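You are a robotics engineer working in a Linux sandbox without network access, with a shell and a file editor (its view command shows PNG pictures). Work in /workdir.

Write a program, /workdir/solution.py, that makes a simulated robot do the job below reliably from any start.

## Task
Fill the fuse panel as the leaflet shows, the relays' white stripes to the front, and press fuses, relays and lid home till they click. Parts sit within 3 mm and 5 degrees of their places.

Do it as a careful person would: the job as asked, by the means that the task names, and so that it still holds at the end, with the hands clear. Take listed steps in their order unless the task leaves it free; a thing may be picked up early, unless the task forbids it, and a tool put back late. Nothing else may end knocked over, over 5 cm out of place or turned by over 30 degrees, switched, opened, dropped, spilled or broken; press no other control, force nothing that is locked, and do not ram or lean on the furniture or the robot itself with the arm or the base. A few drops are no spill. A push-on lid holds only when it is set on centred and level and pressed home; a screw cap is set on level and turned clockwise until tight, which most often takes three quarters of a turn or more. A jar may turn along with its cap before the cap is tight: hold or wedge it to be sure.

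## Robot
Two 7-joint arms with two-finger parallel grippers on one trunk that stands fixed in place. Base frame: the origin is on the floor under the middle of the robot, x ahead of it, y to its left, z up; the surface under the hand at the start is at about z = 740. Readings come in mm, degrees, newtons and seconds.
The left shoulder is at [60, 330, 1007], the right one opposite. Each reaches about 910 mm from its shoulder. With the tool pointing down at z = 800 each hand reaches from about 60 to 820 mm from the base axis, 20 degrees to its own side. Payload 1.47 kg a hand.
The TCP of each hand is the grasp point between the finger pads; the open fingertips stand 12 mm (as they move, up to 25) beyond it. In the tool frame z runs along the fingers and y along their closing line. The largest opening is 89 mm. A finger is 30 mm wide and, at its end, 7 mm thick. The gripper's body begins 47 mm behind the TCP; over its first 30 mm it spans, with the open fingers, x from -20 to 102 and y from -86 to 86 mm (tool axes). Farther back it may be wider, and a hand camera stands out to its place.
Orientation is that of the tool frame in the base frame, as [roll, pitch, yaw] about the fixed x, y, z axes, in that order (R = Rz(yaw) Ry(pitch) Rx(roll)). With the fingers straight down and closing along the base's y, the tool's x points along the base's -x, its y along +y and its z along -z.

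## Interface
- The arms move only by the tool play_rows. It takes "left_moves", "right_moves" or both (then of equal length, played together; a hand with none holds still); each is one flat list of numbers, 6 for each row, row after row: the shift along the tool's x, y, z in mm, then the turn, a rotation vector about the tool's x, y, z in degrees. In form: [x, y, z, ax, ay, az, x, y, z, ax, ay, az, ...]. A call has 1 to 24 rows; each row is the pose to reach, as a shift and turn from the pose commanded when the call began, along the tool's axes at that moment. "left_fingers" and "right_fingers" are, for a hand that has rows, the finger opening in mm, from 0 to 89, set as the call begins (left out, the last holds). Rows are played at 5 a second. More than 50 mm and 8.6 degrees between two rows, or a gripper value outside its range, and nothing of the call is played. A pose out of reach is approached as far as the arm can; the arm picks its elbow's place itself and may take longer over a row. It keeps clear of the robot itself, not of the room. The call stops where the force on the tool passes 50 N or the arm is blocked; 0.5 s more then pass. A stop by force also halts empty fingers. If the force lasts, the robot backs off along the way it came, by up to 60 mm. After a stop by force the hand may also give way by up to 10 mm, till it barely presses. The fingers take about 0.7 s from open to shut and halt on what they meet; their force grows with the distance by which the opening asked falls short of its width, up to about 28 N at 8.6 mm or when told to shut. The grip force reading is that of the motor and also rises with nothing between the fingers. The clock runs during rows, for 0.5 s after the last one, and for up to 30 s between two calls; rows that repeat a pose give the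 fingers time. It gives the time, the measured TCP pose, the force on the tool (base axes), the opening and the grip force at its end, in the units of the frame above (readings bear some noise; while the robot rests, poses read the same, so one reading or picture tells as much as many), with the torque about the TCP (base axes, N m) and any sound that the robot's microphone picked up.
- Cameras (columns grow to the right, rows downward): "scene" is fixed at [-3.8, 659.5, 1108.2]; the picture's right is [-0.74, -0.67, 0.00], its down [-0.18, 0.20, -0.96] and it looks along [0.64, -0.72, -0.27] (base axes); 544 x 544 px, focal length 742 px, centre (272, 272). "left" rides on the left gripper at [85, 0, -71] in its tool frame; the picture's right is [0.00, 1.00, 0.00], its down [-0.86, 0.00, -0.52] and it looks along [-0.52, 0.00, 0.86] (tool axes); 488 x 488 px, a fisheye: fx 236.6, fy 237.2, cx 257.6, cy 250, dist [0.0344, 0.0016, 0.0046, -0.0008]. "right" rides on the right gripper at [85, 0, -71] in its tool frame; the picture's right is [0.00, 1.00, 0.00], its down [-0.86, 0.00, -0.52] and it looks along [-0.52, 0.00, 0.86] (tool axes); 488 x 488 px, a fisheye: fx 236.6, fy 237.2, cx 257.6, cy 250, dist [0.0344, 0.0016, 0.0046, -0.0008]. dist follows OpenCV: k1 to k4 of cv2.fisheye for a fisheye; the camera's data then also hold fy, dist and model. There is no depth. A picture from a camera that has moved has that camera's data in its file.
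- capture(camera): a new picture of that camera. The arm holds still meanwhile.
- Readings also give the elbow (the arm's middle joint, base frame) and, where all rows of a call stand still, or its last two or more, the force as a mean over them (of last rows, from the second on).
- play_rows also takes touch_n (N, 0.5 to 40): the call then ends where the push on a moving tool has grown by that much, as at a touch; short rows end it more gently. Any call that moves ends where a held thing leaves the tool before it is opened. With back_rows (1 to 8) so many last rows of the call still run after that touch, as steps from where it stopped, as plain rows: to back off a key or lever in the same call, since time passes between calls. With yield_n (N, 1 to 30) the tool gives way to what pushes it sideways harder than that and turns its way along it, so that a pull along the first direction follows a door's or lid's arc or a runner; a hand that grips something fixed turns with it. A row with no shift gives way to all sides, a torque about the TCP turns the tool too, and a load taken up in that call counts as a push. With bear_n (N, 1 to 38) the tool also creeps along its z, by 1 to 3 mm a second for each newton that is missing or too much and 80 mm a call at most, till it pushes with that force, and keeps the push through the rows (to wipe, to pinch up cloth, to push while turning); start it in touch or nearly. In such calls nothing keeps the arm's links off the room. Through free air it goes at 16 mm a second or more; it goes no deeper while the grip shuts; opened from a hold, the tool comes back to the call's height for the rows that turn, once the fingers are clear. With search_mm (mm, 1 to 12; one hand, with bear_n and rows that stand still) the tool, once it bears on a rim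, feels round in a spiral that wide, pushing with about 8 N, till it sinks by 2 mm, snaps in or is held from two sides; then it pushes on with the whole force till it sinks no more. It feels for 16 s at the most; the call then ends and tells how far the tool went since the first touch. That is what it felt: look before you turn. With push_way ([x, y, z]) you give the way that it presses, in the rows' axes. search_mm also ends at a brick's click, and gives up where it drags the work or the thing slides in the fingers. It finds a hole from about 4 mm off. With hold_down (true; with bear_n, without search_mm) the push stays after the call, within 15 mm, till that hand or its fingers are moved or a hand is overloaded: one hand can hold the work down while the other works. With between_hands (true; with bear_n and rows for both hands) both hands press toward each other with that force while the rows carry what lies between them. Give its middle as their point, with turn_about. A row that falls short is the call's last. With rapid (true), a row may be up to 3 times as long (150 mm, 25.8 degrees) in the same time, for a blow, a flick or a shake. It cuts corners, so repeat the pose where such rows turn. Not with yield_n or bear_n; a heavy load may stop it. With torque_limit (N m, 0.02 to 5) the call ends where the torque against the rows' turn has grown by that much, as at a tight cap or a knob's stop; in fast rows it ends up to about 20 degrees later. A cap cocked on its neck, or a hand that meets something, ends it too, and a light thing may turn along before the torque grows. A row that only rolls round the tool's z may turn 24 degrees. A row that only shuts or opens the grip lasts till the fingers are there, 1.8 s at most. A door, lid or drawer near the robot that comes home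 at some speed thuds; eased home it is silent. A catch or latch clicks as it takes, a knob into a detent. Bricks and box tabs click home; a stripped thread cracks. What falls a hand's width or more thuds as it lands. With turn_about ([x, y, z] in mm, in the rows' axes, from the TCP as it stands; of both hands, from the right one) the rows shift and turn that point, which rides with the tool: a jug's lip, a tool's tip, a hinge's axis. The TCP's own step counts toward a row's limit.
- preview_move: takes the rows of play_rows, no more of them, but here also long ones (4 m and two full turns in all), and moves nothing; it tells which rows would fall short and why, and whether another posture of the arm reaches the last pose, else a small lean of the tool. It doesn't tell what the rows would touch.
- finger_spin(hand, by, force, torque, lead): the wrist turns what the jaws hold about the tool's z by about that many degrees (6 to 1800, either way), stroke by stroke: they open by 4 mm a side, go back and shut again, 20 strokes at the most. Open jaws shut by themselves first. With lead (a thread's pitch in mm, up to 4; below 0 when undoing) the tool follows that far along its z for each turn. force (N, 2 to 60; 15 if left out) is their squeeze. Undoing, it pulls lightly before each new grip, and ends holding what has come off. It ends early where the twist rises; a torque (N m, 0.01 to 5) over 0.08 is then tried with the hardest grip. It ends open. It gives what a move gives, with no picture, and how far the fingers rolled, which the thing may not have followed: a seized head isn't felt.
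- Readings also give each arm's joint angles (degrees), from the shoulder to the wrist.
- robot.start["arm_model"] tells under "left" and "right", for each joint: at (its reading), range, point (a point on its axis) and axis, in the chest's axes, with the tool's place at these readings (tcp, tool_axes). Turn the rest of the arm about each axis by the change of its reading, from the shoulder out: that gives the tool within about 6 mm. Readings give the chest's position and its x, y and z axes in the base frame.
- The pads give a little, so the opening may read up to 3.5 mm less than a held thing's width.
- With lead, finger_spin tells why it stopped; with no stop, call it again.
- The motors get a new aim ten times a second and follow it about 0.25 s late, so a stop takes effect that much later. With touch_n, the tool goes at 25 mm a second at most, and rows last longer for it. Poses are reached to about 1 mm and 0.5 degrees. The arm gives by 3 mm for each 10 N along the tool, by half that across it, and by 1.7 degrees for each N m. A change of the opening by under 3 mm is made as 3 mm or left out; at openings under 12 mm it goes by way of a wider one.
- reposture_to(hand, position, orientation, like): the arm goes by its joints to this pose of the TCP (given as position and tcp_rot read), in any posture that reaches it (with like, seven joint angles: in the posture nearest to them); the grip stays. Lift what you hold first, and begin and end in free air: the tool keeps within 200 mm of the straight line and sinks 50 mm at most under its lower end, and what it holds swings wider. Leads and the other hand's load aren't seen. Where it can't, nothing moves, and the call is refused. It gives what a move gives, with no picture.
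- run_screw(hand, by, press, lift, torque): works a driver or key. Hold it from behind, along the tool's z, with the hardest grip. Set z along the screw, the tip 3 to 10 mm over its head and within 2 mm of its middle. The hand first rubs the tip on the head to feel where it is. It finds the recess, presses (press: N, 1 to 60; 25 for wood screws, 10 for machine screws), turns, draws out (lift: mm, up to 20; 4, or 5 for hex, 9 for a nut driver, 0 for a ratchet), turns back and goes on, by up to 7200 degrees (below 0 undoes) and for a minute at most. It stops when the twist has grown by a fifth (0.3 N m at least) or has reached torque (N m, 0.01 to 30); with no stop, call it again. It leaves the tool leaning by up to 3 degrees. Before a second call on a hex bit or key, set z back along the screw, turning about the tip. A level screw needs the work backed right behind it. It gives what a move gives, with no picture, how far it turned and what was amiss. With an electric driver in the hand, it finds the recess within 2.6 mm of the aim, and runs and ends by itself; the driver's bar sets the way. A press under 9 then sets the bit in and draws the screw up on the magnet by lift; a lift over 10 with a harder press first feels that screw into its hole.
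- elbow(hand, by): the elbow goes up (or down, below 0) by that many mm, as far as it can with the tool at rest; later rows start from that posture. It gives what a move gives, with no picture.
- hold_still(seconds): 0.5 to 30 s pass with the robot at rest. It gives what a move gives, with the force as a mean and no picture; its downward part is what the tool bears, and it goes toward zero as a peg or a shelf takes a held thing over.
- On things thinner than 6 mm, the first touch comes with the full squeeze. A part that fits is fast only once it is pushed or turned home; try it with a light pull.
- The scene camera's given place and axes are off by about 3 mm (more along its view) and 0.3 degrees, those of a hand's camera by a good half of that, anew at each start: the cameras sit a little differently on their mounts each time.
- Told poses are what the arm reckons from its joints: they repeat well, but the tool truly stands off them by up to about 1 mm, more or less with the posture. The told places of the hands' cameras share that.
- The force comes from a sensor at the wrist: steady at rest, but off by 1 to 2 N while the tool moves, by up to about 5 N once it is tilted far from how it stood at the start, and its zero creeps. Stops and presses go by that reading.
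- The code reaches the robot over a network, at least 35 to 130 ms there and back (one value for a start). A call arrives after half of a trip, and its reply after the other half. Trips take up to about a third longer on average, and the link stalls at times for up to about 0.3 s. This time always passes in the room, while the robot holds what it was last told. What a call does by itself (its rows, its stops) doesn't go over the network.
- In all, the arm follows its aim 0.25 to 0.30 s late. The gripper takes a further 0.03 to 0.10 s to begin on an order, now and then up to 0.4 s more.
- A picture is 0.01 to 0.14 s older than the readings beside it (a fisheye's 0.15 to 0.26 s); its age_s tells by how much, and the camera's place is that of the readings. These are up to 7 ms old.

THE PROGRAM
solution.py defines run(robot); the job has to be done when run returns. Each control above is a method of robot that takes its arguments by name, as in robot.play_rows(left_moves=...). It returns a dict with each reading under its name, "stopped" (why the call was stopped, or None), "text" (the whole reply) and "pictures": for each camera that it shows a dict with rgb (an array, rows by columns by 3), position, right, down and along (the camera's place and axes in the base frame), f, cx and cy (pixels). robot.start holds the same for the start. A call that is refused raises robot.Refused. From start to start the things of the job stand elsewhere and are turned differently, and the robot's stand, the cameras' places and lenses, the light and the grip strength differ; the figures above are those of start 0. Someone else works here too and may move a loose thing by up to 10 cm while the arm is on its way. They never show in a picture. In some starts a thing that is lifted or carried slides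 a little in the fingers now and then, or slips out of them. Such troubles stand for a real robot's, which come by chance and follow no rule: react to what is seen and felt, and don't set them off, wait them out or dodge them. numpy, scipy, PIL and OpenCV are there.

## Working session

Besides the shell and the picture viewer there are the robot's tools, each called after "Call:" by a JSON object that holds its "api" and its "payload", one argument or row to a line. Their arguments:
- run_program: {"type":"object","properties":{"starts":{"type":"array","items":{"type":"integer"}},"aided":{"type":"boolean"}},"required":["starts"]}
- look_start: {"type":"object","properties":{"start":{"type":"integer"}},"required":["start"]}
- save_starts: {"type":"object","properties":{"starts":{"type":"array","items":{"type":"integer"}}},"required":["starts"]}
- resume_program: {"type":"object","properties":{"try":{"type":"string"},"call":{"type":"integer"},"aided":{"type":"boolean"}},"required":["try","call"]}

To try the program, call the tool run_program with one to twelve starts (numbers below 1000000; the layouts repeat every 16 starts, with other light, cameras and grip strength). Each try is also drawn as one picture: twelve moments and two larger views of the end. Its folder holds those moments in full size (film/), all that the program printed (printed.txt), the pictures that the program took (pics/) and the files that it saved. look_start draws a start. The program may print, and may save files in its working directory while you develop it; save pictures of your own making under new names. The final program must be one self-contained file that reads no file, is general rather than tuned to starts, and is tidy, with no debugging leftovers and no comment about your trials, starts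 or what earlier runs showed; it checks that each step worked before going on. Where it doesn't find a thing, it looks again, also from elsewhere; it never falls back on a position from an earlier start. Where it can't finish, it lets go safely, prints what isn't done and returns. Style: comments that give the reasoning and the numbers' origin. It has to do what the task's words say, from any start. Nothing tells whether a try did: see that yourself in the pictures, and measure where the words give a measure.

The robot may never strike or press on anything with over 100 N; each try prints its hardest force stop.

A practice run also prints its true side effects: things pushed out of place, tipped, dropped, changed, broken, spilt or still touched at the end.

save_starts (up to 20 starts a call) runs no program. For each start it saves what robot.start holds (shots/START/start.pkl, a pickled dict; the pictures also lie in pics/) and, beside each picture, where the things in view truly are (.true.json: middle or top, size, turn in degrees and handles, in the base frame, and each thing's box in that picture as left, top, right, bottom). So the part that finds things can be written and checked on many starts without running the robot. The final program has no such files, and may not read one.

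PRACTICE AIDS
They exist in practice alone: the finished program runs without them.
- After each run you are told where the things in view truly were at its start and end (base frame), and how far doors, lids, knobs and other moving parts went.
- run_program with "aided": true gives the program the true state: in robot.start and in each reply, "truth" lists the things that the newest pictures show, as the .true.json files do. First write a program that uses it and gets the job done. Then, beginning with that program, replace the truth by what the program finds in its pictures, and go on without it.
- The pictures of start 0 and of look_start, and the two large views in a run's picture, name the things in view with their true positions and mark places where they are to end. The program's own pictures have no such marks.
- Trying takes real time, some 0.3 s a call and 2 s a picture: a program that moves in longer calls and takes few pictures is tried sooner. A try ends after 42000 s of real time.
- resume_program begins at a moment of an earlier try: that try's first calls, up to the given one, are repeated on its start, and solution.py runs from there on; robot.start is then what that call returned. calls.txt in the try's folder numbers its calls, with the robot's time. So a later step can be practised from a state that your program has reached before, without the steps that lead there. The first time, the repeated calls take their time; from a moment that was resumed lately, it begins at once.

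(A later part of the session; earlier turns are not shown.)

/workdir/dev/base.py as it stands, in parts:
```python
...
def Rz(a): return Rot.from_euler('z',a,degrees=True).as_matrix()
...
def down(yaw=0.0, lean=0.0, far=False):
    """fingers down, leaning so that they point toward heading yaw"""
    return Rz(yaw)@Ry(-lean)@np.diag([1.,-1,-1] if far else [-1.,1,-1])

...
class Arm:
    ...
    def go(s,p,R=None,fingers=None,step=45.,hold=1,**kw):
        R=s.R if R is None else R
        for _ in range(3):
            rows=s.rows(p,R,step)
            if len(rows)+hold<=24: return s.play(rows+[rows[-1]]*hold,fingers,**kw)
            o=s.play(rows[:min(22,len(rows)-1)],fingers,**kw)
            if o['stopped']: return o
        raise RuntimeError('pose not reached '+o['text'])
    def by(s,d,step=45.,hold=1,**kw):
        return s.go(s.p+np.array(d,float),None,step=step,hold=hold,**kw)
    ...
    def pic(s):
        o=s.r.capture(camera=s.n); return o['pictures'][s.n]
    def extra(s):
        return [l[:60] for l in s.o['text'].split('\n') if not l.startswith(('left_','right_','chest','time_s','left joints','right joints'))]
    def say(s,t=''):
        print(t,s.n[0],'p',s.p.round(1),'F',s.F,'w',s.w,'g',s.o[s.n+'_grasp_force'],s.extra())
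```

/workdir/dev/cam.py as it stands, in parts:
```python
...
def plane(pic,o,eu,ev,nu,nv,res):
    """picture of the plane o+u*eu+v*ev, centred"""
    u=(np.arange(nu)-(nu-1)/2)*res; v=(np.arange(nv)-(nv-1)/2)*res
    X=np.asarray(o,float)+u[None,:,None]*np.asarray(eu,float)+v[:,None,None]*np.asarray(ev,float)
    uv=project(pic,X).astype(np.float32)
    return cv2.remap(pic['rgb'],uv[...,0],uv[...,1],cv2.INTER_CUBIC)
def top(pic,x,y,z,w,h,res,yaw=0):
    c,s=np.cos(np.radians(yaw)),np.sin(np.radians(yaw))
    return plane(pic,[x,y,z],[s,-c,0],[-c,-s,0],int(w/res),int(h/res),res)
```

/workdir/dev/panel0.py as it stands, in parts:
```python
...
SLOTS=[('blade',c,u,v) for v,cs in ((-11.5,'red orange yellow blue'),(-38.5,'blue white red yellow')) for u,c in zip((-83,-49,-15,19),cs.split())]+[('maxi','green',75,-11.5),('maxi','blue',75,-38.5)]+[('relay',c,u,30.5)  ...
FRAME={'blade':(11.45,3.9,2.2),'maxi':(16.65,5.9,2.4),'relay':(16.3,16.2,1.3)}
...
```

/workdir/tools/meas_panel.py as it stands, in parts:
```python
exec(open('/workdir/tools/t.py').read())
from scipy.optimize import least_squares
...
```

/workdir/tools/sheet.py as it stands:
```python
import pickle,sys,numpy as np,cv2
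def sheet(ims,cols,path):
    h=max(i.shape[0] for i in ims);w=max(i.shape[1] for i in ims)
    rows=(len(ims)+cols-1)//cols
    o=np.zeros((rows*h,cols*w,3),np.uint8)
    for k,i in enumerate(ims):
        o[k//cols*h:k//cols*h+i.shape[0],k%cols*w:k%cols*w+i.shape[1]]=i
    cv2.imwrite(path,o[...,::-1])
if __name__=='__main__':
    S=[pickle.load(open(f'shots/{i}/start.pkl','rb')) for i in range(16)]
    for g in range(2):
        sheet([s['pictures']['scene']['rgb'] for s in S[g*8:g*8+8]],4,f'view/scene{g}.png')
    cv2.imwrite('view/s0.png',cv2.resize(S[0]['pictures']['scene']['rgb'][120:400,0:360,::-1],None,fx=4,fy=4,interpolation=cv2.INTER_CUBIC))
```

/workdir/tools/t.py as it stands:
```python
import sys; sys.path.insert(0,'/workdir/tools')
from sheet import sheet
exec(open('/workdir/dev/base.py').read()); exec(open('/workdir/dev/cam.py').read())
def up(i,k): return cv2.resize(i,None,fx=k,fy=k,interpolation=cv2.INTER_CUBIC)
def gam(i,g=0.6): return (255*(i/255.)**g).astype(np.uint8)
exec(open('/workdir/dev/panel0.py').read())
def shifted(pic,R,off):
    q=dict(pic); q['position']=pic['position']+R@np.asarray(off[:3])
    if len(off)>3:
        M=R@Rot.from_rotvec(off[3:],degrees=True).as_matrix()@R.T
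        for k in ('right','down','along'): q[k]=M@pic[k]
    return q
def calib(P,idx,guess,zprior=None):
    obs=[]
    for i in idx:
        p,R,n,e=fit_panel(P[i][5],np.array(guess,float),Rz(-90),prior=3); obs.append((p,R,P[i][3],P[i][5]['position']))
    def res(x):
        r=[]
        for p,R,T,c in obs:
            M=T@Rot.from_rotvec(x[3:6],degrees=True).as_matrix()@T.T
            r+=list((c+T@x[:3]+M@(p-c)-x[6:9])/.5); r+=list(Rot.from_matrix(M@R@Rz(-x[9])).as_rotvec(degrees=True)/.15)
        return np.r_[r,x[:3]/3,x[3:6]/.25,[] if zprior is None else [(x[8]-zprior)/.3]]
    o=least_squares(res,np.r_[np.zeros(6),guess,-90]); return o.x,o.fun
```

Call:
{"api": "resume_program", "payload": {
  "try": "runs/010_start0",
  "call": 14,
  "aided": true
}}

```text
start 0: the program ran to its end; ended at 58 s after 38 calls; force stops 0; side effects: fb fuse is still touched; picture: runs/012_start0/film.png
truly, at the start (base frame, mm): grey relay middle [468.0, -312.0, 759.0], turned -98.0 degrees; black relay middle [576.0, -398.0, 754.0], turned 116.0 degrees; green relay middle [446.0, -157.0, 759.0], turned -120.0 degrees; green maxi fuse middle [696.0, 168.0, 764.0], turned -122.0 degrees; blue maxi fuse middle [728.0, 219.0, 764.0], turned -122.0 degrees; red blade fuse middle [567.0, 234.0, 757.0], turned -82.0 degrees; orange blade fuse middle [529.0, 182.0, 757.0], turned -82.0 degrees; yellow blade fuse middle [579.0, 143.0, 757.0], turned -82.0 degrees; blue blade fuse middle [517.0, 273.0, 757.0], turned -82.0 degrees; blue blade fuse middle [573.0, 188.0, 757.0], turned -82.0 degrees; white blade fuse middle [536.0, 137.0, 757.0], turned -82.0 degrees; red blade fuse middle [523.0, 228.0, 757.0], turned -82.0 degrees; yellow blade fuse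 middle [560.0, 279.0, 757.0], turned -82.0 degrees; panel lid middle [714.0, -313.0, 772.0], turned -92.0 degrees; long fuse holder middle [548.0, 208.0, 747.0], turned -82.0 degrees; short fuse holder middle [712.0, 194.0, 750.0], turned -122.0 degrees
truly, at the end (base frame, mm): grey relay middle [468.0, -312.0, 759.0], turned -98.0 degrees; black relay middle [576.0, -398.0, 754.0], turned 116.0 degrees; green relay middle [446.0, -157.0, 759.0], turned -120.0 degrees; green maxi fuse middle [696.0, 168.0, 764.0], turned -122.0 degrees; blue maxi fuse middle [728.0, 219.0, 764.0], turned -122.0 degrees; red blade fuse middle [567.0, 234.0, 757.0], turned -82.0 degrees; orange blade fuse middle [529.0, 182.0, 757.0], turned -82.0 degrees; yellow blade fuse middle [579.0, 143.0, 757.0], turned -82.0 degrees; blue blade fuse middle [517.0, 273.0, 757.0], turned -82.0 degrees; blue blade fuse middle [573.0, 188.0, 757.0], turned -82.0 degrees; white blade fuse middle [536.0, 137.0, 757.0], turned -82.0 degrees; red blade fuse middle [630.0, 53.0, 784.0], turned -90.0 degrees; yellow blade fuse middle [560.0, 279.0, 757.0], turned -82.0 degrees; panel lid middle [714.0, -313.0, 772.0], turned -92.0 degrees; long fuse holder middle [548.0, 208.0, 747.0], turned -82.0 degrees; short fuse holder middle [712.0, 194.0, 750.0], turned -122.0 degrees
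rp r p [520.3 -60.2 870.3] F [ 0.1  0.6 -0.3] w 0.0 g 22.2 []
obs r p [542.9  54.4 796.3] F [ 0.2  0.  -0.2] w 0.0 g 22.9 []
[-14.7  55.2  41.  106.8  80.6  45.5 -62.4]
over l p [628.7  53.  814.9] F [0.1 0.2 0. ] w 19.1 g 28.0 []
-0.2 0.3 8.5 F 0.2 0.2 0.0 []
-0.0 0.2 8.0 F 0.5 0.0 1.0 []
0.1 0.2 7.4 F -0.1 0.3 2.2 []
0.1 0.1 6.9 F -0.5 0.5 3.4 []
-0.1 0.1 6.8 F -0.9 0.7 4.1 []
-0.0 -0.1 6.3 F -1.7 0.9 5.6 []
0.2 -0.2 6.2 F -2.5 1.3 6.9 []
0.1 -0.1 6.1 F -1.8 0.7 7.8 []
0.1 -0.1 5.9 F -2.4 0.9 9.1 []
0.1 -0.2 5.7 F -3.2 1.3 10.7 []
0.1 -0.2 5.7 F -3.4 1.5 10.9 []
-0.0 -0.2 5.3 F -4.1 1.7 12.2 []
-0.0 -0.3 5.1 F -4.9 2.2 13.7 []
0.2 -0.3 5.1 F -5.5 2.6 15.3 []
0.8 -0.3 5.0 F -5.4 2.8 16.3 []
1.7 -0.2 4.6 F -4.7 3.4 17.1 []
1.9 -0.1 4.5 F -4.2 2.6 17.1 []
2.1 -0.2 4.3 F -4.3 2.9 18.2 []
2.5 -0.2 4.1 F -3.9 3.5 19.5 []
2.6 -0.3 4.0 F -3.2 2.8 20.2 []
3.1 -0.1 3.5 F -3.3 3.0 21.2 []
3.2 0.1 3.2 F -3.4 3.7 21.7 []
```

```bash
cd /workdir; python3 - <<'E'
exec(open('/workdir/tools/t.py').read())
P=pickle.load(open('runs/012_start0/P.pkl','rb'))
ims=[]
for e in P:
    if e[1]=='right' and e[0]!='a':
        im=gam(plane(e[5],[628,52,785],[1,0,0],[0,0,-1],440,400,.09),.5).copy(); cv2.putText(im,e[0],(5,20),0,.7,(255,255,0)); ims.append(im)
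ims.append(gam(cv2.resize(P[1][5]['rgb'],(400,400)),.6))
sheet(ims,4,'view/a.png')
E
```

```text
(no output)
```

View /workdir/view/a.png

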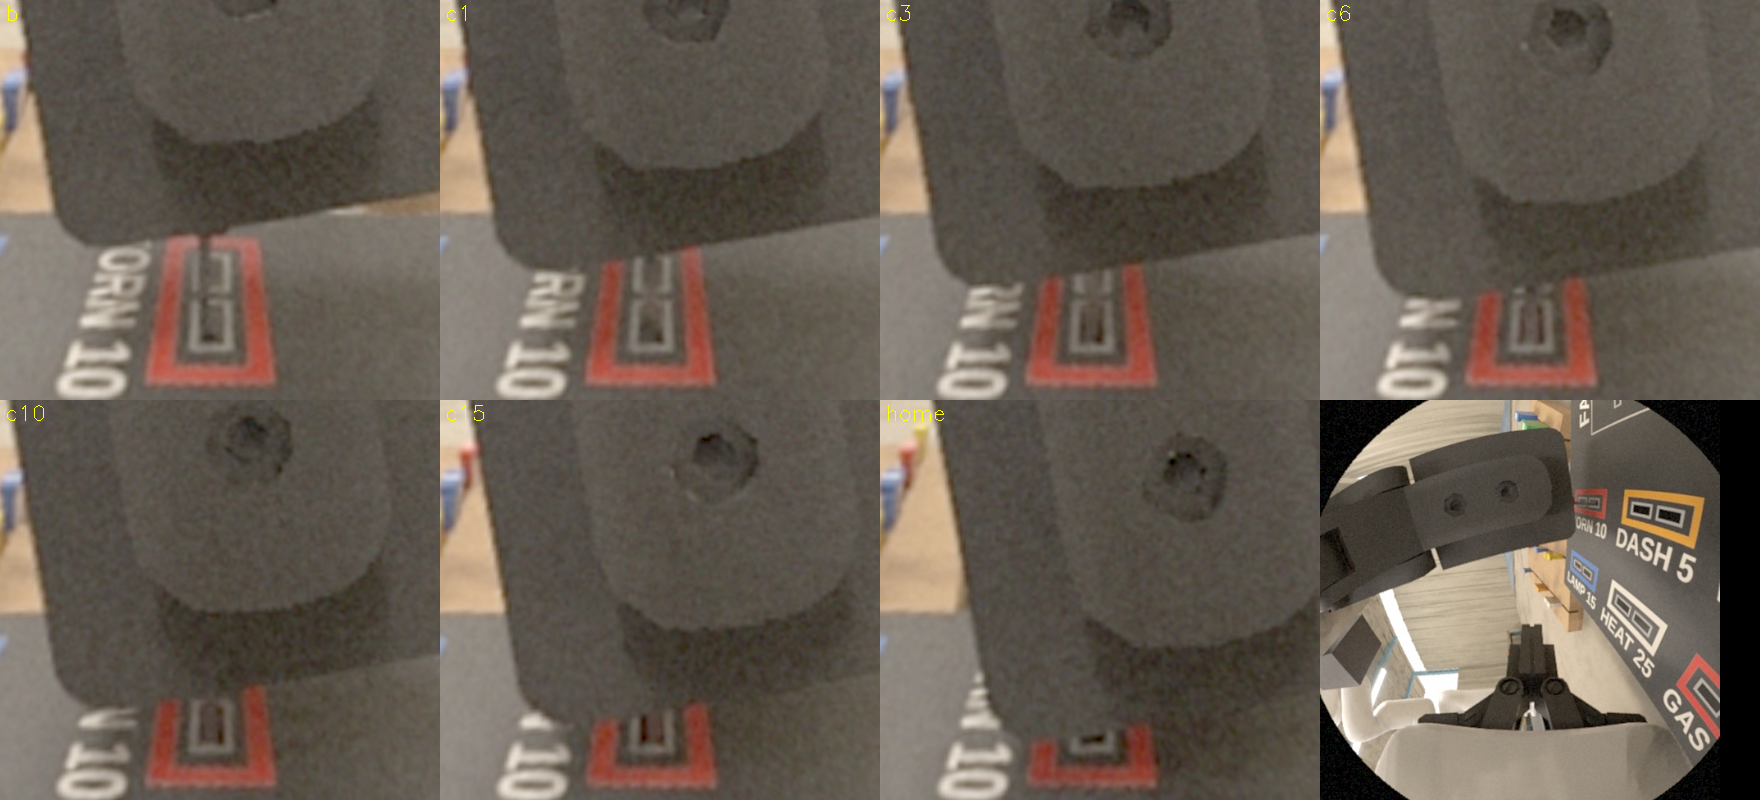

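```bash
cd /workdir; cat dev/base.py dev/cam.py dev/panel0.py > solution.py; cat >> solution.py <<'E'

def run(robot):
    L=Arm(robot,'left')
    P=[]; log=[]
    def shot(a,tag):
        p=a.pic(); P.append((tag,a.n,a.p.copy(),a.R.copy(),a.w,p)); pickle.dump(P,open('P.pkl','wb'))
    def f(v): return ' '.join('%.1f'%x for x in v)
    Rt=L.R.copy(); tcp=np.array([631.23-2.2,52.3+.6,805.22])
    L.go(tcp+[0,0,10],Rt); L.go(tcp+[0,0,10],Rt,hold=3); L.say('over'); c=np.zeros(3)
    for k in range(26):
        d=np.array([L.F[0]*.25,L.F[1]*.3,-1.5]); c+=d
        L.by(d); print(f(c),'|',f(L.p-tcp),'F',f(L.F),'r',f(Rot.from_matrix(L.R@Rt.T).as_rotvec(degrees=True)),L.extra() or '')
        if L.F[2]>36: break
    shot(L,'home')
E
```

```text
(no output)
```

Call:
{"api": "resume_program", "payload": {
  "try": "runs/010_start0",
  "call": 14,
  "aided": true
}}

```text
start 0: the program ran to its end; ended at 48 s after 29 calls; force stops 0; side effects: fb fuse is still touched; picture: runs/013_start0/film.png
truly, at the start (base frame, mm): grey relay middle [468.0, -312.0, 759.0], turned -98.0 degrees; black relay middle [576.0, -398.0, 754.0], turned 116.0 degrees; green relay middle [446.0, -157.0, 759.0], turned -120.0 degrees; green maxi fuse middle [696.0, 168.0, 764.0], turned -122.0 degrees; blue maxi fuse middle [728.0, 219.0, 764.0], turned -122.0 degrees; red blade fuse middle [567.0, 234.0, 757.0], turned -82.0 degrees; orange blade fuse middle [529.0, 182.0, 757.0], turned -82.0 degrees; yellow blade fuse middle [579.0, 143.0, 757.0], turned -82.0 degrees; blue blade fuse middle [517.0, 273.0, 757.0], turned -82.0 degrees; blue blade fuse middle [573.0, 188.0, 757.0], turned -82.0 degrees; white blade fuse middle [536.0, 137.0, 757.0], turned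 -82.0 degrees; red blade fuse middle [523.0, 228.0, 757.0], turned -82.0 degrees; yellow blade fuse middle [560.0, 279.0, 757.0], turned -82.0 degrees; panel lid middle [714.0, -313.0, 772.0], turned -92.0 degrees; long fuse holder middle [548.0, 208.0, 747.0], turned -82.0 degrees; short fuse holder middle [712.0, 194.0, 750.0], turned -122.0 degrees
truly, at the end (base frame, mm): grey relay middle [468.0, -312.0, 759.0], turned -98.0 degrees; black relay middle [576.0, -398.0, 754.0], turned 116.0 degrees; green relay middle [446.0, -157.0, 759.0], turned -120.0 degrees; green maxi fuse middle [696.0, 168.0, 764.0], turned -122.0 degrees; blue maxi fuse middle [728.0, 219.0, 764.0], turned -122.0 degrees; red blade fuse middle [567.0, 234.0, 757.0], turned -82.0 degrees; orange blade fuse middle [529.0, 182.0, 757.0], turned -82.0 degrees; yellow blade fuse middle [579.0, 143.0, 757.0], turned -82.0 degrees; blue blade fuse middle [517.0, 273.0, 757.0], turned -82.0 degrees; blue blade fuse middle [573.0, 188.0, 757.0], turned -82.0 degrees; white blade fuse middle [536.0, 137.0, 757.0], turned -82.0 degrees; red blade fuse middle [628.0, 53.0, 779.0], turned -90.0 degrees; yellow blade fuse middle [560.0, 279.0, 757.0], turned -82.0 degrees; panel lid middle [714.0, -313.0, 772.0], turned -92.0 degrees; short fuse holder middle [712.0, 194.0, 750.0], turned -122.0 degrees; long fuse holder middle [548.0, 208.0, 747.0], turned -82.0 degrees
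over l p [628.9  53.3 814.6] F [0.1 0.  0. ] w 19.1 g 27.8 []
0.0 0.0 -1.5 | -0.1 0.2 8.5 F 0.1 0.1 0.1 r 0.0 0.0 0.0 
0.1 0.0 -3.0 | 0.2 0.2 7.5 F 0.5 -0.1 1.8 r 0.0 -0.1 0.0 
0.2 0.0 -4.5 | 0.3 0.2 6.7 F -0.1 0.4 3.2 r 0.0 0.0 0.0 
0.1 0.1 -6.0 | 0.3 0.1 6.2 F -1.2 0.7 4.9 r 0.0 0.0 0.0 
-0.1 0.3 -7.5 | 0.2 0.0 6.0 F -0.6 0.2 6.0 r -0.1 -0.1 -0.0 
-0.3 0.4 -9.0 | 0.2 0.0 5.9 F -1.4 0.6 7.7 r -0.1 -0.2 -0.0 
-0.6 0.6 -10.5 | 0.1 0.0 5.6 F -2.9 1.2 10.4 r -0.1 -0.1 -0.0 
-1.4 0.9 -12.0 | -0.0 0.0 5.5 F -2.0 0.6 11.5 r -0.2 -0.3 -0.0 
-1.9 1.1 -13.5 | -0.1 0.1 5.4 F -0.9 -0.3 12.1 r -0.3 -0.4 -0.1 
-2.1 1.0 -15.0 | -0.1 0.1 5.2 F -1.1 0.7 14.7 r -0.3 -0.5 -0.1 
-2.4 1.2 -16.5 | -0.0 0.2 4.2 F -1.3 0.7 15.0 r -0.3 -0.6 -0.1 
-2.7 1.4 -18.0 | -0.0 0.2 4.2 F -2.1 1.1 16.6 r -0.3 -0.5 -0.1 
-3.2 1.8 -19.5 | -0.1 0.3 4.0 F -2.2 0.8 18.4 r -0.4 -0.7 -0.1 
-3.8 2.0 -21.0 | -0.1 0.3 3.7 F -3.0 1.1 19.9 r -0.4 -0.7 -0.1 
-4.5 2.3 -22.5 | -0.2 0.4 3.5 F -2.6 0.6 20.7 r -0.5 -0.8 -0.1 
-5.2 2.5 -24.0 | -0.3 0.5 3.2 F -1.3 0.6 22.3 r -0.6 -1.1 -0.0 
-5.5 2.7 -25.5 | -0.1 0.3 -0.6 F 1.7 -0.8 17.9 r -0.6 -1.1 -0.0 ['heard: snap']
-5.1 2.5 -27.0 | -0.1 0.2 -0.6 F -0.1 -0.1 20.9 r -0.6 -1.0 -0.0 
-5.1 2.4 -28.5 | -0.1 0.2 -0.7 F -0.9 0.4 22.5 r -0.6 -1.0 -0.0 
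-5.3 2.6 -30.0 | -0.0 0.2 -0.9 F -1.7 0.6 23.6 r -0.6 -1.1 -0.0 
-5.8 2.7 -31.5 | 0.1 0.2 -1.4 F 0.1 0.3 24.5 r -0.6 -1.2 -0.0 
-5.7 2.8 -33.0 | 0.2 0.2 -1.4 F -2.7 0.7 27.9 r -0.6 -1.2 -0.0 
-6.4 3.0 -34.5 | 0.2 0.2 -1.4 F -2.4 1.4 29.1 r -0.6 -1.2 -0.0 
-7.0 3.5 -36.0 | 0.1 0.2 -1.4 F -2.3 0.9 31.4 r -0.6 -1.3 -0.0 
-7.6 3.7 -37.5 | 0.1 0.2 -1.4 F -1.2 -0.1 32.1 r -0.6 -1.4 -0.0 
-7.9 3.7 -39.0 | -0.0 0.2 -1.4 F -1.7 1.2 34.7 r -0.6 -1.5 -0.0
```

```bash
cd /workdir
cat >> dev/panel0.py <<'E'
PAINT={'red':(200,50,45),'orange':(230,140,50),'yellow':(235,205,50),'blue':(55,100,190),'green':(50,160,70),'white':(235,235,235)}
def chroma(im):
    im=im.astype(np.float32); return np.dstack([im[...,0]-im[...,1],(im[...,0]+im[...,1])*.35-im[...,2]*.7,im.mean(2)*.3])
def find_panel(pic,res=2.):
    u,v=np.meshgrid(np.arange(-104,104,.5)+.25,np.arange(54,-54,-.5)-.25)
    t=np.full(u.shape+(3,),50,np.float32)
    for kind,col,a,b in SLOTS:
        hu,hv,w=FRAME[kind]; d=np.maximum(abs(u-a)-hu,abs(v-b)-hv); t[abs(d)<w/2]=PAINT['white' if kind=='relay' else col]
        if kind!='relay': t[(abs(u-a)<13)&(abs(v-b+hv+5)<2.2)]=140
    t=cv2.GaussianBlur(chroma(cv2.resize(t,None,fx=.5/res,fy=.5/res,interpolation=cv2.INTER_AREA)),(0,0),1)
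    best=(-1,)
    for yaw in range(-40,41,4):
        im=cv2.GaussianBlur(chroma(top(pic,680,-80,776,700,500,res,yaw)),(0,0),1)
        m=cv2.matchTemplate(im,t,cv2.TM_CCOEFF_NORMED); _,s,_,(i,j)=cv2.minMaxLoc(m)
        if s>best[0]: best=(s,np.array([680,-80,776])+Rz(yaw-90)@[(i-(m.shape[1]-1)/2)*res,-(j-(m.shape[0]-1)/2)*res,0],yaw-90)
    return best
E
python3 - <<'E'
exec(open('/workdir/tools/t.py').read())
import json
def need(arm,p,head,lim=628):
    S=np.array([60,330 if arm=='l' else -330,1007.])
    for lean in range(0,61,2):
        T=down(head,lean,True); tcp=np.array(p)-T@[-15,0,25]; Pp=tcp-247*T[:,2]-S; a=Pp@T[:,2]; b=np.linalg.norm(Pp-a*T[:,2])
        if np.hypot(a,b-76)<lim: return lean
    return 99
PAN={}
for i in range(16):
    s=pickle.load(open(f'shots/{i}/start.pkl','rb'))
    r=[find_panel(s['pictures'][c]) for c in ('left','right')]; sc,p,yaw=max(r,key=lambda x:x[0]); PAN[i]=(p,yaw)
    T={}
    for c in ['scene','left','right']:
        for t in json.load(open(f'shots/{i}/pics/000_{c}.true.json'))['things']: T[(t['name'],tuple(t['centre']))]=t
    o=[]
    for kind,col,u,v in SLOTS:
        sl=p+Rz(yaw)@[u,v,3]
        c=[t for t in T.values() if t['name'].startswith(col+' '+kind)]
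        if kind=='relay': o.append(need('r',sl,yaw+90)); continue
        o.append(min((max(need(a,sl,yaw+90),min(need(a,t['centre'],t['yaw']+90) for t in c)),a) for a in 'lr'))
    lid=[t for t in T.values() if 'lid' in t['name']][0]
    print(i,'%.2f %.2f'%(r[0][0],r[1][0]),p[:2].round(),yaw,' '.join(f'{x[1]}{x[0]}' if isinstance(x,tuple) else f'R{x}' for x in o),'lid',need('r',lid['centre'][:2]+[790],lid['yaw']+90),need('r',p+[0,0,45],yaw+90))
pickle.dump(PAN,open('tools/PAN.pkl','wb'))
E
```

```text
0 0.80 0.81 [640. -32.] -90 l0 l0 l0 l0 l0 l0 l0 l0 l8 l2 R6 R0 R0 lid 0 0
1 0.46 0.73 [692. -82.] -90 l4 l8 l12 r14 l0 l2 l8 l12 r28 l24 R12 R6 R0 lid 8 0
2 0.76 0.73 [ 634. -180.] -90 r0 r0 r0 r0 l0 r0 r0 r0 r34 r34 R0 R0 R0 lid 0 0
3 0.41 0.67 [688. -34.] -90 l0 l2 r2 r4 l0 l0 l0 r0 l18 l12 R16 R8 R4 lid 0 4
4 0.44 0.71 [688. -32.] -90 l0 l2 l6 r6 l0 l0 l0 l4 l18 l12 R16 R8 R4 lid 0 4
5 0.71 0.83 [692. -32.] -90 l0 l2 l6 l10 l0 l0 l0 l4 l22 l20 R18 R10 R4 lid 10 4
6 0.63 0.73 [640. -82.] -90 l0 l0 l2 l8 l0 l0 l0 l2 l18 l16 R0 R0 R0 lid 0 0
7 0.46 0.79 [638. -30.] -90 l0 l0 l0 l0 l0 l0 l0 l0 l8 l2 R6 R0 R0 lid 0 0
8 0.78 0.84 [ 638. -134.] -90 l0 r0 r0 r0 l0 l0 r0 r0 r24 l24 R0 R0 R0 lid 0 0
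9 0.58 0.77 [ 692. -130.] -90 l10 r2 r0 r12 l4 r0 l14 r0 l46 l36 R6 R2 R0 lid 8 0
10 0.76 0.68 [690. -28.] -90 l0 l2 r2 r2 l0 l0 l0 r0 l18 l12 R18 R10 R4 lid 0 4
11 0.58 0.80 [638. -80.] -90 l0 l0 r0 r0 l0 l0 l0 l0 l16 l10 R0 R0 R0 lid 0 0
12 0.74 0.81 [ 688. -178.] -90 r0 r0 r0 r0 r0 r0 r0 r0 r38 r42 R2 R0 R0 lid 6 0
13 0.74 0.79 [640. -84.] -90 l0 l0 r0 r6 l0 l0 l0 r0 l18 l12 R0 R0 R0 lid 4 0
14 0.58 0.83 [640. -28.] -90 l0 l0 l0 l0 l0 l0 l0 l0 l8 l2 R6 R0 R0 lid 0 0
15 0.56 0.70 [686. -32.] -90 l0 l2 l4 l10 l0 l0 l0 l4 l18 l12 R16 R8 R2 lid 0 2
```

```bash
cd /workdir; mkdir -p src; cat > src/10_geometry.py <<'E'
import cv2
import numpy as np
from scipy.optimize import least_squares
from scipy.spatial.transform import Rotation

UP = np.array([0.0, 0.0, 1.0])
TABLE_Z = 740.0


class Trouble(Exception):
    """A step did not work out; the message tells what was seen or felt."""


# ------------------------------------------------------------------ geometry

def turn(vector):
    """Rotation matrix of a rotation vector in degrees."""
    return Rotation.from_rotvec(np.asarray(vector, float), degrees=True).as_matrix()


def turn_vector(matrix):
    return Rotation.from_matrix(matrix).as_rotvec(degrees=True)


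def spin(degrees):
    return turn(UP * degrees)


def heading(vector):
    return np.degrees(np.arctan2(vector[1], vector[0]))


def level(degrees):
    """Level unit vector with this heading."""
    return spin(degrees)[:, 0]


def wrap(degrees, period=360.0):
    return (degrees + period / 2) % period - period / 2


def unit(vector):
    return vector / np.maximum(np.linalg.norm(vector, axis=-1, keepdims=True), 1e-9)


class Pose:
    """A frame: place p and axes R (as columns). A * B is B, given in A, in A's parent."""

    def __init__(self, p, R=np.eye(3)):
        self.p, self.R = np.array(p, float), np.array(R, float)

    def __mul__(self, other):
        return Pose(self.at(other.p), self.R @ other.R)

    def at(self, points):
        return np.asarray(points, float) @ self.R.T + self.p

    def inverse(self):
        return Pose(-self.R.T @ self.p, self.R.T)

    def moved(self, shift, rotation=(0, 0, 0)):
        """Shifted, and turned about its own origin, both along the parent's axes."""
        return Pose(self.p + shift, turn(rotation) @ self.R)

    @property
    def yaw(self):
        return heading(self.R[:, 0])


def tool_axes(towards, lean):
    """Fingers down, leaning to point towards a heading; the camera is on that side."""
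    return spin(towards) @ turn([0, -lean, 0]) @ np.diag([1.0, -1.0, -1.0])

E
cat > src/20_picture.py <<'E'

# ------------------------------------------------------------------ pictures

class Picture:
    """A hand camera's picture. Its pose has the axes right, down and along."""

    def __init__(self, data, tool, mount):
        self.rgb = data["rgb"].astype(np.float32)
        self.focal = np.array([data["f"], data["fy"]])
        self.centre = np.array([data["cx"], data["cy"]])
        self.dist = data["dist"]
        self.tool = tool
        axes = np.column_stack([data["right"], data["down"], data["along"]])
        self.told = Pose(data["position"], Rotation.from_matrix(axes).as_matrix())
        self.remount(mount)

    def remount(self, mount):
        """Correct the told pose by the mount's error (shift and turn in tool axes)."""
        self.pose = self.told.moved(self.tool.R @ mount[:3], self.tool.R @ mount[3:])

    def _stretch(self, angle):
        k, square = self.dist, angle * angle
        return 1 + square * (k[0] + square * (k[1] + square * (k[2] + square * k[3])))

    def project(self, points):
        local = (np.asarray(points, float) - self.pose.p) @ self.pose.R
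        radius = np.maximum(np.hypot(local[..., 0], local[..., 1]), 1e-9)
        angle = np.minimum(np.arctan2(radius, local[..., 2]), 1.5)
        scale = angle * self._stretch(angle) / radius
        return self.centre + self.focal * local[..., :2] * scale[..., None]

    def rays(self, pixels):
        flat = (np.asarray(pixels, float) - self.centre) / self.focal
        angle = bent = np.maximum(np.linalg.norm(flat, axis=-1, keepdims=True), 1e-9)
        for _ in range(6):
            angle = bent / self._stretch(angle)
        local = np.concatenate([flat * np.sin(angle) / bent, np.cos(angle)], -1)
        return local @ self.pose.R.T

    def at_height(self, pixels, z):
        rays = self.rays(pixels)
        return self.pose.p + rays * (z - self.pose.p[2]) / np.minimum(rays[..., 2:], -1e-3)

    def sample(self, pixels, image=None):
        """Values of the picture (or of an image like it) at fractional pixels."""
        image = self.rgb if image is None else image
        flat = pixels.reshape(-1, 2).astype(np.float32)
        count = len(flat)
        grid = np.vstack([flat, np.zeros((256 - count % 256, 2), np.float32)]).reshape(-1, 256, 2)
        values = cv2.remap(image, grid, None, cv2.INTER_CUBIC)
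        values = values.reshape((-1,) + image.shape[2:])[:count]
        return values.reshape(pixels.shape[:-1] + image.shape[2:])

    def plan(self, frame, width, depth, pitch, image=None):
        """The xy plane of a frame as seen from above: x to the right, y up."""
        return self.sample(self.project(frame.at(grid(width, depth, pitch))), image)


def grid(width, depth, pitch):
    """Points of a centred plan, row by row from its back to its front."""
    columns, rows = int(width / pitch), int(depth / pitch)
    x, y = np.meshgrid((np.arange(columns) - (columns - 1) / 2) * pitch,
                       ((rows - 1) / 2 - np.arange(rows)) * pitch)
    return np.dstack([x, y, np.zeros_like(x)])

E
cat > src/30_panel.py <<'E'

# ------------------------------------------------------------------ the panel
# Panel and parts have x to the right, y to the back and z up. The panel's origin is
# the middle of its top. All sizes were measured in rectified close-up pictures.

PANEL_Z = 776.0

# The leaflet's steps 2 to 5, in its order: kind, colour, and the socket's x and y.
LEAFLET = (
    [("relay", colour, x, 30.5) for colour, x in (("grey", -66), ("black", 0), ("green", 66))]
    + [("maxi", "green", 75, -11.5), ("maxi", "blue", 75, -38.5)]
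    + [("blade", colour, x, y)
       for y, colours in ((-11.5, ("red", "orange", "yellow", "blue")),
                          (-38.5, ("blue", "white", "red", "yellow")))
       for x, colour in zip((-83, -49, -15, 19), colours)])

# The frame printed round a socket: half width, half depth, and the line's thickness.
# It is white round a relay and has the fuse's colour round a fuse.
FRAMES = {"blade": (11.45, 3.9, 2.2), "maxi": (16.65, 5.9, 2.4), "relay": (16.3, 16.2, 1.3)}
INKS = {"red": (200, 50, 45), "orange": (230, 140, 50), "yellow": (235, 205, 50),
        "blue": (55, 100, 190), "green": (50, 160, 70), "white": (235, 235, 235)}
# Mixes of R, G and B in which a frame stands out but the white text beside it doesn't.
INK_MIXES = {"red": (1, -.7, -.3), "orange": (.8, 0, -1), "yellow": (.3, .5, -1),
             "blue": (-.8, 0, 1), "green": (-.8, 1, -.2), "white": (.3, .4, .3)}


def search_panel(picture):
    """Match a drawing of the panel's top against the table; gives a score and a pose."""
    def features(rgb):
        red, green, blue = np.moveaxis(rgb, -1, 0)
        mixed = np.dstack([red - green, .35 * (red + green) - .7 * blue, .1 * (red + green + blue)])
        return cv2.GaussianBlur(mixed, (0, 0), 1)

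    x, y, _ = np.moveaxis(grid(208, 108, .5), -1, 0)
    drawing = np.full(x.shape + (3,), 50, np.float32)
    for kind, colour, sx, sy in LEAFLET:
        width, depth, line = FRAMES[kind]
        on_frame = abs(np.maximum(abs(x - sx) - width, abs(y - sy) - depth)) < line / 2
        drawing[on_frame] = INKS["white" if kind == "relay" else colour]
        if kind != "relay":                      # the caption, as a grey bar
            drawing[(abs(x - sx) < 13) & (abs(y - sy + depth + 5) < 2.2)] = 140
    drawing = features(cv2.resize(drawing, None, fx=.25, fy=.25, interpolation=cv2.INTER_AREA))

    found = []
    for yaw in range(-130, -49, 4):              # its front faces the robot, more or less
        area = Pose([650, -60, PANEL_Z], spin(yaw))
        match = cv2.matchTemplate(features(picture.plan(area, 900, 560, 2)), drawing,
                                  cv2.TM_CCOEFF_NORMED)
        _, score, _, spot = cv2.minMaxLoc(match)
        shift = (np.array(spot) - (np.array(match.shape[::-1]) - 1) / 2) * [2, -2]
        found.append((score, area * Pose([*shift, 0])))
    return max(found, key=lambda entry: entry[0])


def frame_pieces():
    """Short pieces of the printed frames: middles, normals, colour mixes, thicknesses."""
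    pieces = []
    for kind, colour, x, y in LEAFLET:
        width, depth, line = FRAMES[kind]
        mix = INK_MIXES["white" if kind == "relay" else colour]
        for side in range(4):
            normal, along = level(90 * side), level(90 * side + 90)
            out, half = (depth, width) if side % 2 else (width, depth)
            count = max(1, int(half // 4))
            for offset in 6 * (np.arange(count) - (count - 1) / 2):
                pieces.append(([x, y, 0] + out * normal + offset * along, normal, mix, line))
    return [np.array(column) for column in zip(*pieces)]


def fit_panel(picture, pose):
    """The panel's pose as this picture has it, from a guess good to 4 mm; or None.

    The middle of a printed line is not shifted by blur, so the fit is good to about
    a tenth of a pixel. Hidden pieces show no line and drop out.
    """
    middles, normals, mixes, lines = frame_pieces()
    along, index = np.cross(UP, normals), np.arange(len(middles))
    taps = np.linspace(-2.4, 2.4, 25) / (lines[:, None] / 2)
    ridge = (1 - taps ** 2) * np.exp(-taps ** 2 / 2)
    ridge = unit(ridge - ridge.mean(1, keepdims=True))
    for reach in (5, 2, 1.2):
        across = np.arange(-reach - 2.4, reach + 2.41, .2)
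        points = (middles[:, None, None] + across[:, None, None] * normals[:, None, None]
                  + np.linspace(-2, 2, 5)[:, None] * along[:, None, None])
        profiles = np.einsum("ntsc,nc->nt", picture.sample(picture.project(pose.at(points))), mixes)
        windows = np.lib.stride_tricks.sliding_window_view(profiles / 5, 25, 1)
        response = np.einsum("ntk,nk->nt", windows, ridge)
        best, fraction, peaked = peaks(response)
        strength = response[index, best]
        good = peaked & (strength > 25) & (strength > .7 * 5 * windows[index, best].std(1))
        if good.sum() < 25:
            return None
        seen = (middles + (across[12 + best] + .2 * fraction)[:, None] * normals)[good]
        pixels = picture.project(pose.at(seen))
        way = unit(picture.project(pose.at(seen + along[good])) - pixels)[:, ::-1] * [-1, 1]

        def misfit(change):
            tried = pose.moved(change[:3], change[3:])
            off = ((picture.project(tried.at(middles[good])) - pixels) * way).sum(1)
            return np.append(off, 10 * tried.R[:2, 2])      # the panel lies about level

        fit = least_squares(misfit, np.zeros(6), loss="cauchy", f_scale=.15 * reach)
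        pose = pose.moved(fit.x[:3], fit.x[3:])
    return pose if (abs(fit.fun) < .3).sum() >= 22 else None


def peaks(curves):
    """For each row: its highest index, the fraction beyond it, and whether it is a peak."""
    index = np.arange(len(curves))
    best = np.clip(curves.argmax(1), 1, curves.shape[1] - 2)
    before, top, after = (curves[index, best + step] for step in (-1, 0, 1))
    fraction = np.clip((before - after) / np.minimum(2 * (before + after) - 4 * top, -1e-6), -1, 1)
    return best, fraction, (top >= before) & (top >= after)

E
cat > src/50_hand.py <<'E'

# ------------------------------------------------------------------ the hands

CAMERA = np.array([85.0, 0.0, -71.0])      # in the tool frame
# From arm_model: the last wrist joint is 247 mm behind the TCP, the one before it 76 mm
# beside that, and the stretched arm spans 649 mm. The rest is kept for the elbow.
WRIST_BACK, WRIST_ASIDE, ARM_SPAN = 247.0, 76.0, 632.0


class Hand:
    def __init__(self, robot, name):
        self.robot, self.name = robot, name
        self.side = 1 if name == "left" else -1
        self.shoulder = np.array([60.0, 330.0 * self.side, 1007.0])
        self.mount = np.zeros(6)
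        self.read(robot.start)

    def read(self, reply):
        def value(key):
            return np.array(reply[f"{self.name}_{key}"], float)
        axes = Rotation.from_euler("xyz", value("tcp_rot"), degrees=True).as_matrix()
        self.pose = Pose(value("position"), axes)
        self.force, self.joints = value("wrist_force"), value("joint angles")
        self.width = float(value("width"))
        self.stopped, self.text = reply["stopped"], reply["text"]

    def split(self, pose):
        """An orientation as a tilt (rotation vector) and the camera's heading before it.

        Also gives the heading from the shoulder to the wrist: with the camera on that
        side, joint 7 is in the middle of its range.
        """
        fingers = pose.R[:, 2]
        tilt = unit(np.cross(-UP, fingers)) * np.degrees(np.arccos(np.clip(-fingers[2], -1, 1)))
        outward = heading(pose.p - WRIST_BACK * fingers - self.shoulder)
        return tilt, outward + wrap(heading(turn(-tilt) @ pose.R[:, 0]) - outward), outward

    def reaches(self, pose):
        fingers = pose.R[:, 2]
        wrist = pose.p - WRIST_BACK * fingers - self.shoulder
        lengthwise = wrist @ fingers
        span = np.hypot(lengthwise, np.linalg.norm(wrist - lengthwise * fingers) - WRIST_ASIDE)
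        _, camera, outward = self.split(pose)
        return 230 < span < ARM_SPAN and abs(camera - outward) < 135

    def path(self, goal, step):
        """Poses on a straight line to the goal, turning the way joint 7 allows."""
        tilt, camera, outward = self.split(self.pose)
        wound = outward + self.side * self.joints[6]
        camera = wound + wrap(camera - wound)
        new_tilt, new_camera, _ = self.split(goal)
        angle = np.hypot(np.linalg.norm(new_tilt - tilt), new_camera - camera)
        count = int(max(np.linalg.norm(goal.p - self.pose.p) / step, angle / 7.5)) + 1
        return [Pose(self.pose.p + share * (goal.p - self.pose.p),
                     turn(tilt + share * (new_tilt - tilt))
                     @ tool_axes(camera + share * (new_camera - camera), 0))
                for share in np.arange(1, count + 1) / count]

    def play(self, poses, fingers=None, **options):
        """One call. Rows count from the commanded pose, which in free air is the read one."""
        steps = [self.pose.inverse() * pose for pose in poses]
        options[self.name + "_moves"] = [float(number) for step in steps
                                         for number in (*step.p, *turn_vector(step.R))]
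        if fingers is not None:
            options[self.name + "_fingers"] = float(fingers)
        self.read(self.robot.play_rows(**options))

    def move(self, goal, fingers=None, step=40.0):
        """Go to a pose through free air and come to rest there."""
        for _ in range(4):
            poses = self.path(goal, step)
            self.play((poses + poses[-1:])[:24], fingers)
            if self.stopped:
                raise Trouble(f"the {self.name} hand was stopped: {self.stopped}")
            off = self.pose.inverse() * goal
            if np.linalg.norm(off.p) < 2 and np.linalg.norm(turn_vector(off.R)) < 1:
                return
        raise Trouble(f"the {self.name} hand does not get to {goal.p.round()}")

    def grip(self, opening):
        self.play([self.pose] * 4, opening)

    def picture(self):
        data = self.robot.capture(camera=self.name)["pictures"][self.name]
        return Picture(data, self.pose, self.mount)

    def view(self, target, offset, towards=None):
        """A pose with the camera at an offset (beyond, left, up) from a target, or None.

        The tool leans so that the target shows just clear of the fingertips, and more
        where the arm needs that to get there.
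        """
        towards = heading(target - self.shoulder) if towards is None else towards
        camera = target + spin(towards) @ offset
        least = max(0, int(22 - np.degrees(np.arctan2(offset[0], offset[2]))))
        for lean in range(least, least + 40, 2):
            axes = tool_axes(towards, lean)
            pose = Pose(camera - axes @ CAMERA, axes)
            if self.reaches(pose):
                return pose
        return None

    def calibrate(self, pictures, panel):
        """Find the camera mount's error: the panel has to lie alike in all the pictures."""
        seen = [(picture, fit_panel(picture, panel)) for picture in pictures]
        seen = [(picture, picture.pose.inverse() * pose) for picture, pose in seen if pose]
        if len(seen) < 3:
            raise Trouble(f"the {self.name} camera does not make out the panel")

        def misfit(x):
            # Weights: a told pose is good to 0.5 mm and 0.15 degrees, a mount to 3 mm and 0.25.
            errors = [x[:3] / 3, x[3:6] / .25]
            for picture, local in seen:
                picture.remount(x[:6])
                pose = picture.pose * local
                errors += [(pose.p - [x[6], x[7], PANEL_Z]) / .5,
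                           turn_vector(pose.R @ spin(-x[8])) / .15]
            return np.concatenate(errors)

        x = least_squares(misfit, [0] * 6 + [*panel.p[:2], panel.yaw], loss="soft_l1").x
        self.mount = x[:6]
        self.panel = Pose([x[6], x[7], PANEL_Z], spin(x[8]))

E
cat > dev/guard.py <<'E'

# ---- development harness
import pickle, time
np.set_printoptions(precision=2,suppress=True,linewidth=200)
class Guard:
    def __init__(s,robot,calls=2500,seconds=2400):
        s._r=robot; s.start=robot.start; s.Refused=robot.Refused; s.n=0; s.calls=calls; s.end=time.time()+seconds; s.truth=robot.start.get('truth'); s.last=robot.start
    def __getattr__(s,k):
        f=getattr(s._r,k)
        def g(**kw):
            s.n+=1
            if s.n>s.calls or time.time()>s.end: raise SystemExit('budget spent')
            o=f(**kw)
            if 'truth' in o: s.truth=o['truth']
            if 'time_s' in o: s.last=o
            return o
        return g
def dump(pic,tag,**kw):
    return dict(tag=tag,rgb=pic.rgb.astype(np.uint8),f=pic.focal[0],fy=pic.focal[1],cx=pic.centre[0],cy=pic.centre[1],dist=pic.dist,position=pic.told.p,right=pic.told.R[:,0],down=pic.told.R[:,1],along=pic.told.R[:,2],tool=(pic.tool.p,pic.tool.R),**kw)
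E
cat src/*.py dev/guard.py > solution.py; cat >> solution.py <<'E'

def run(robot):
    robot=Guard(robot,400,600)
    L,R=Hand(robot,'left'),Hand(robot,'right'); D=[]; T={}
    def note():
        for t in robot.truth or []: T[t['name'],tuple(t['centre'])]=t
    def shot(h,tag):
        p=h.picture(); note(); D.append(dump(p,tag,hand=h.name,width=h.width,q=h.joints)); return p
    def look(h,target,off,tag,towards=None,fingers=None):
        v=h.view(np.array(target,float),np.array(off,float),towards)
        if v is None: print('no view',tag); return None
        h.move(v,fingers); return shot(h,tag)
    note()
    try:
        for h in (L,R): h.move(Pose([480,h.side*380,980],tool_axes(0,10)),0)
        S=[]
        for h,ys in ((R,(-450,-150)),(L,(250,50))):
            for y in ys: S.append(look(h,[610,y,740],[0,0,330],'survey',0))
            h.move(Pose([450,h.side*380,980],tool_axes(0,10)))
        sc,panel=max((search_panel(p) for p in S),key=lambda e:e[0]); print('panel %.2f'%sc,panel.p,panel.yaw)
        for h in (R,L):
            out=heading(panel.p-h.shoulder); C=[]
            for dy,off in ((-45,[0,0,190]),(0,[-50,0,170]),(0,[20,0,190]),(45,[0,0,190])):
                for back in range(0,200,20):
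                    o=np.array(off,float)+spin(-dy)@[-back,0,0]
                    if h.view(panel.p,o,out+dy): break
                C.append(look(h,panel.p,o,'calib',out+dy))
            h.calibrate([c for c in C if c],panel); print(h.name,h.mount,h.panel.p,round(h.panel.yaw,2))
            for (n,c),t in list(T.items()):
                if h is R and 'relay' in n:
                    for a in (60,180,300): look(h,[c[0],c[1],770],level(a)*95+[0,0,145],n)
                if h is R and 'lid' in n: look(h,[c[0],c[1],788],[0,0,190],n,t['yaw']+90)
                if h is L and n=='green maxi fuse': look(h,c,[-20,0,160],n,t['yaw']+90)
                if h is L and n=='orange blade fuse': look(h,c,[30,0,150],n,t['yaw']+90)
            h.move(Pose(h.pose.p+[0,0,60],h.pose.R)); h.move(Pose([450,h.side*380,980],tool_axes(0,10)))
    finally:
        pickle.dump(dict(D=D,T=list(T.values()),mount={h.name:h.mount for h in (L,R)},panel={h.name:(h.panel.p,h.panel.R) for h in (L,R) if hasattr(h,'panel')}),open('D.pkl','wb'))
E
python3 -c "import solution"
```

```text
(no output)
```

Call:
{"api": "run_program", "payload": {
  "starts": [9],
  "aided": true
}}

```text
start 9: the program ran to its end; ended at 83 s after 57 calls; force stops 0; side effects: none; picture: runs/014_start9/film.png
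truly, at the start (base frame, mm): grey relay middle [523.0, -346.0, 754.0], turned 27.0 degrees; black relay middle [608.0, -476.0, 754.0], turned -123.0 degrees; green relay middle [637.0, -342.0, 754.0], turned 85.0 degrees; green maxi fuse middle [742.0, 162.0, 764.0], turned -89.0 degrees; blue maxi fuse middle [740.0, 222.0, 764.0], turned -89.0 degrees; red blade fuse middle [647.0, 152.0, 757.0], turned -121.0 degrees; orange blade fuse middle [585.0, 135.0, 757.0], turned -121.0 degrees; yellow blade fuse middle [599.0, 73.0, 757.0], turned -121.0 degrees; blue blade fuse middle [633.0, 214.0, 757.0], turned -121.0 degrees; blue blade fuse middle [623.0, 112.0, 757.0], turned -121.0 degrees; white blade fuse middle [562.0, 96.0, 757.0], turned -121.0 degrees; red blade fuse middle [609.0, 175.0, 757.0], turned -121.0 degrees; yellow blade fuse middle [671.0, 191.0, 757.0], turned -121.0 degrees; panel lid middle [768.0, -441.0, 772.0], turned -106.0 degrees; long fuse holder middle [616.0, 143.0, 747.0], turned -121.0 degrees; short fuse holder middle [741.0, 192.0, 750.0], turned -89.0 degrees
truly, at the end (base frame, mm): grey relay middle [523.0, -346.0, 754.0], turned 27.0 degrees; black relay middle [608.0, -476.0, 754.0], turned -123.0 degrees; green relay middle [637.0, -342.0, 754.0], turned 85.0 degrees; green maxi fuse middle [742.0, 162.0, 764.0], turned -89.0 degrees; blue maxi fuse middle [740.0, 222.0, 764.0], turned -89.0 degrees; red blade fuse middle [647.0, 152.0, 757.0], turned -121.0 degrees; orange blade fuse middle [585.0, 135.0, 757.0], turned -121.0 degrees; yellow blade fuse middle [599.0, 73.0, 757.0], turned -121.0 degrees; blue blade fuse middle [633.0, 214.0, 757.0], turned -121.0 degrees; blue blade fuse middle [623.0, 112.0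, 757.0], turned -121.0 degrees; white blade fuse middle [562.0, 96.0, 757.0], turned -121.0 degrees; red blade fuse middle [609.0, 175.0, 757.0], turned -121.0 degrees; yellow blade fuse middle [671.0, 191.0, 757.0], turned -121.0 degrees; panel lid middle [768.0, -441.0, 772.0], turned -106.0 degrees; long fuse holder middle [616.0, 143.0, 747.0], turned -121.0 degrees; short fuse holder middle [741.0, 192.0, 750.0], turned -89.0 degrees
panel 0.89 [ 692. -130.  776.] -89.99999999999999
right [-0.92 -0.81  2.73 -0.04  0.05 -0.01] [ 690.32 -129.49  776.  ] -89.89
no view grey relay
left [ 0.28 -0.75 -0.95 -0.11 -0.06 -0.05] [ 689.83 -129.37  776.  ] -90.1
```

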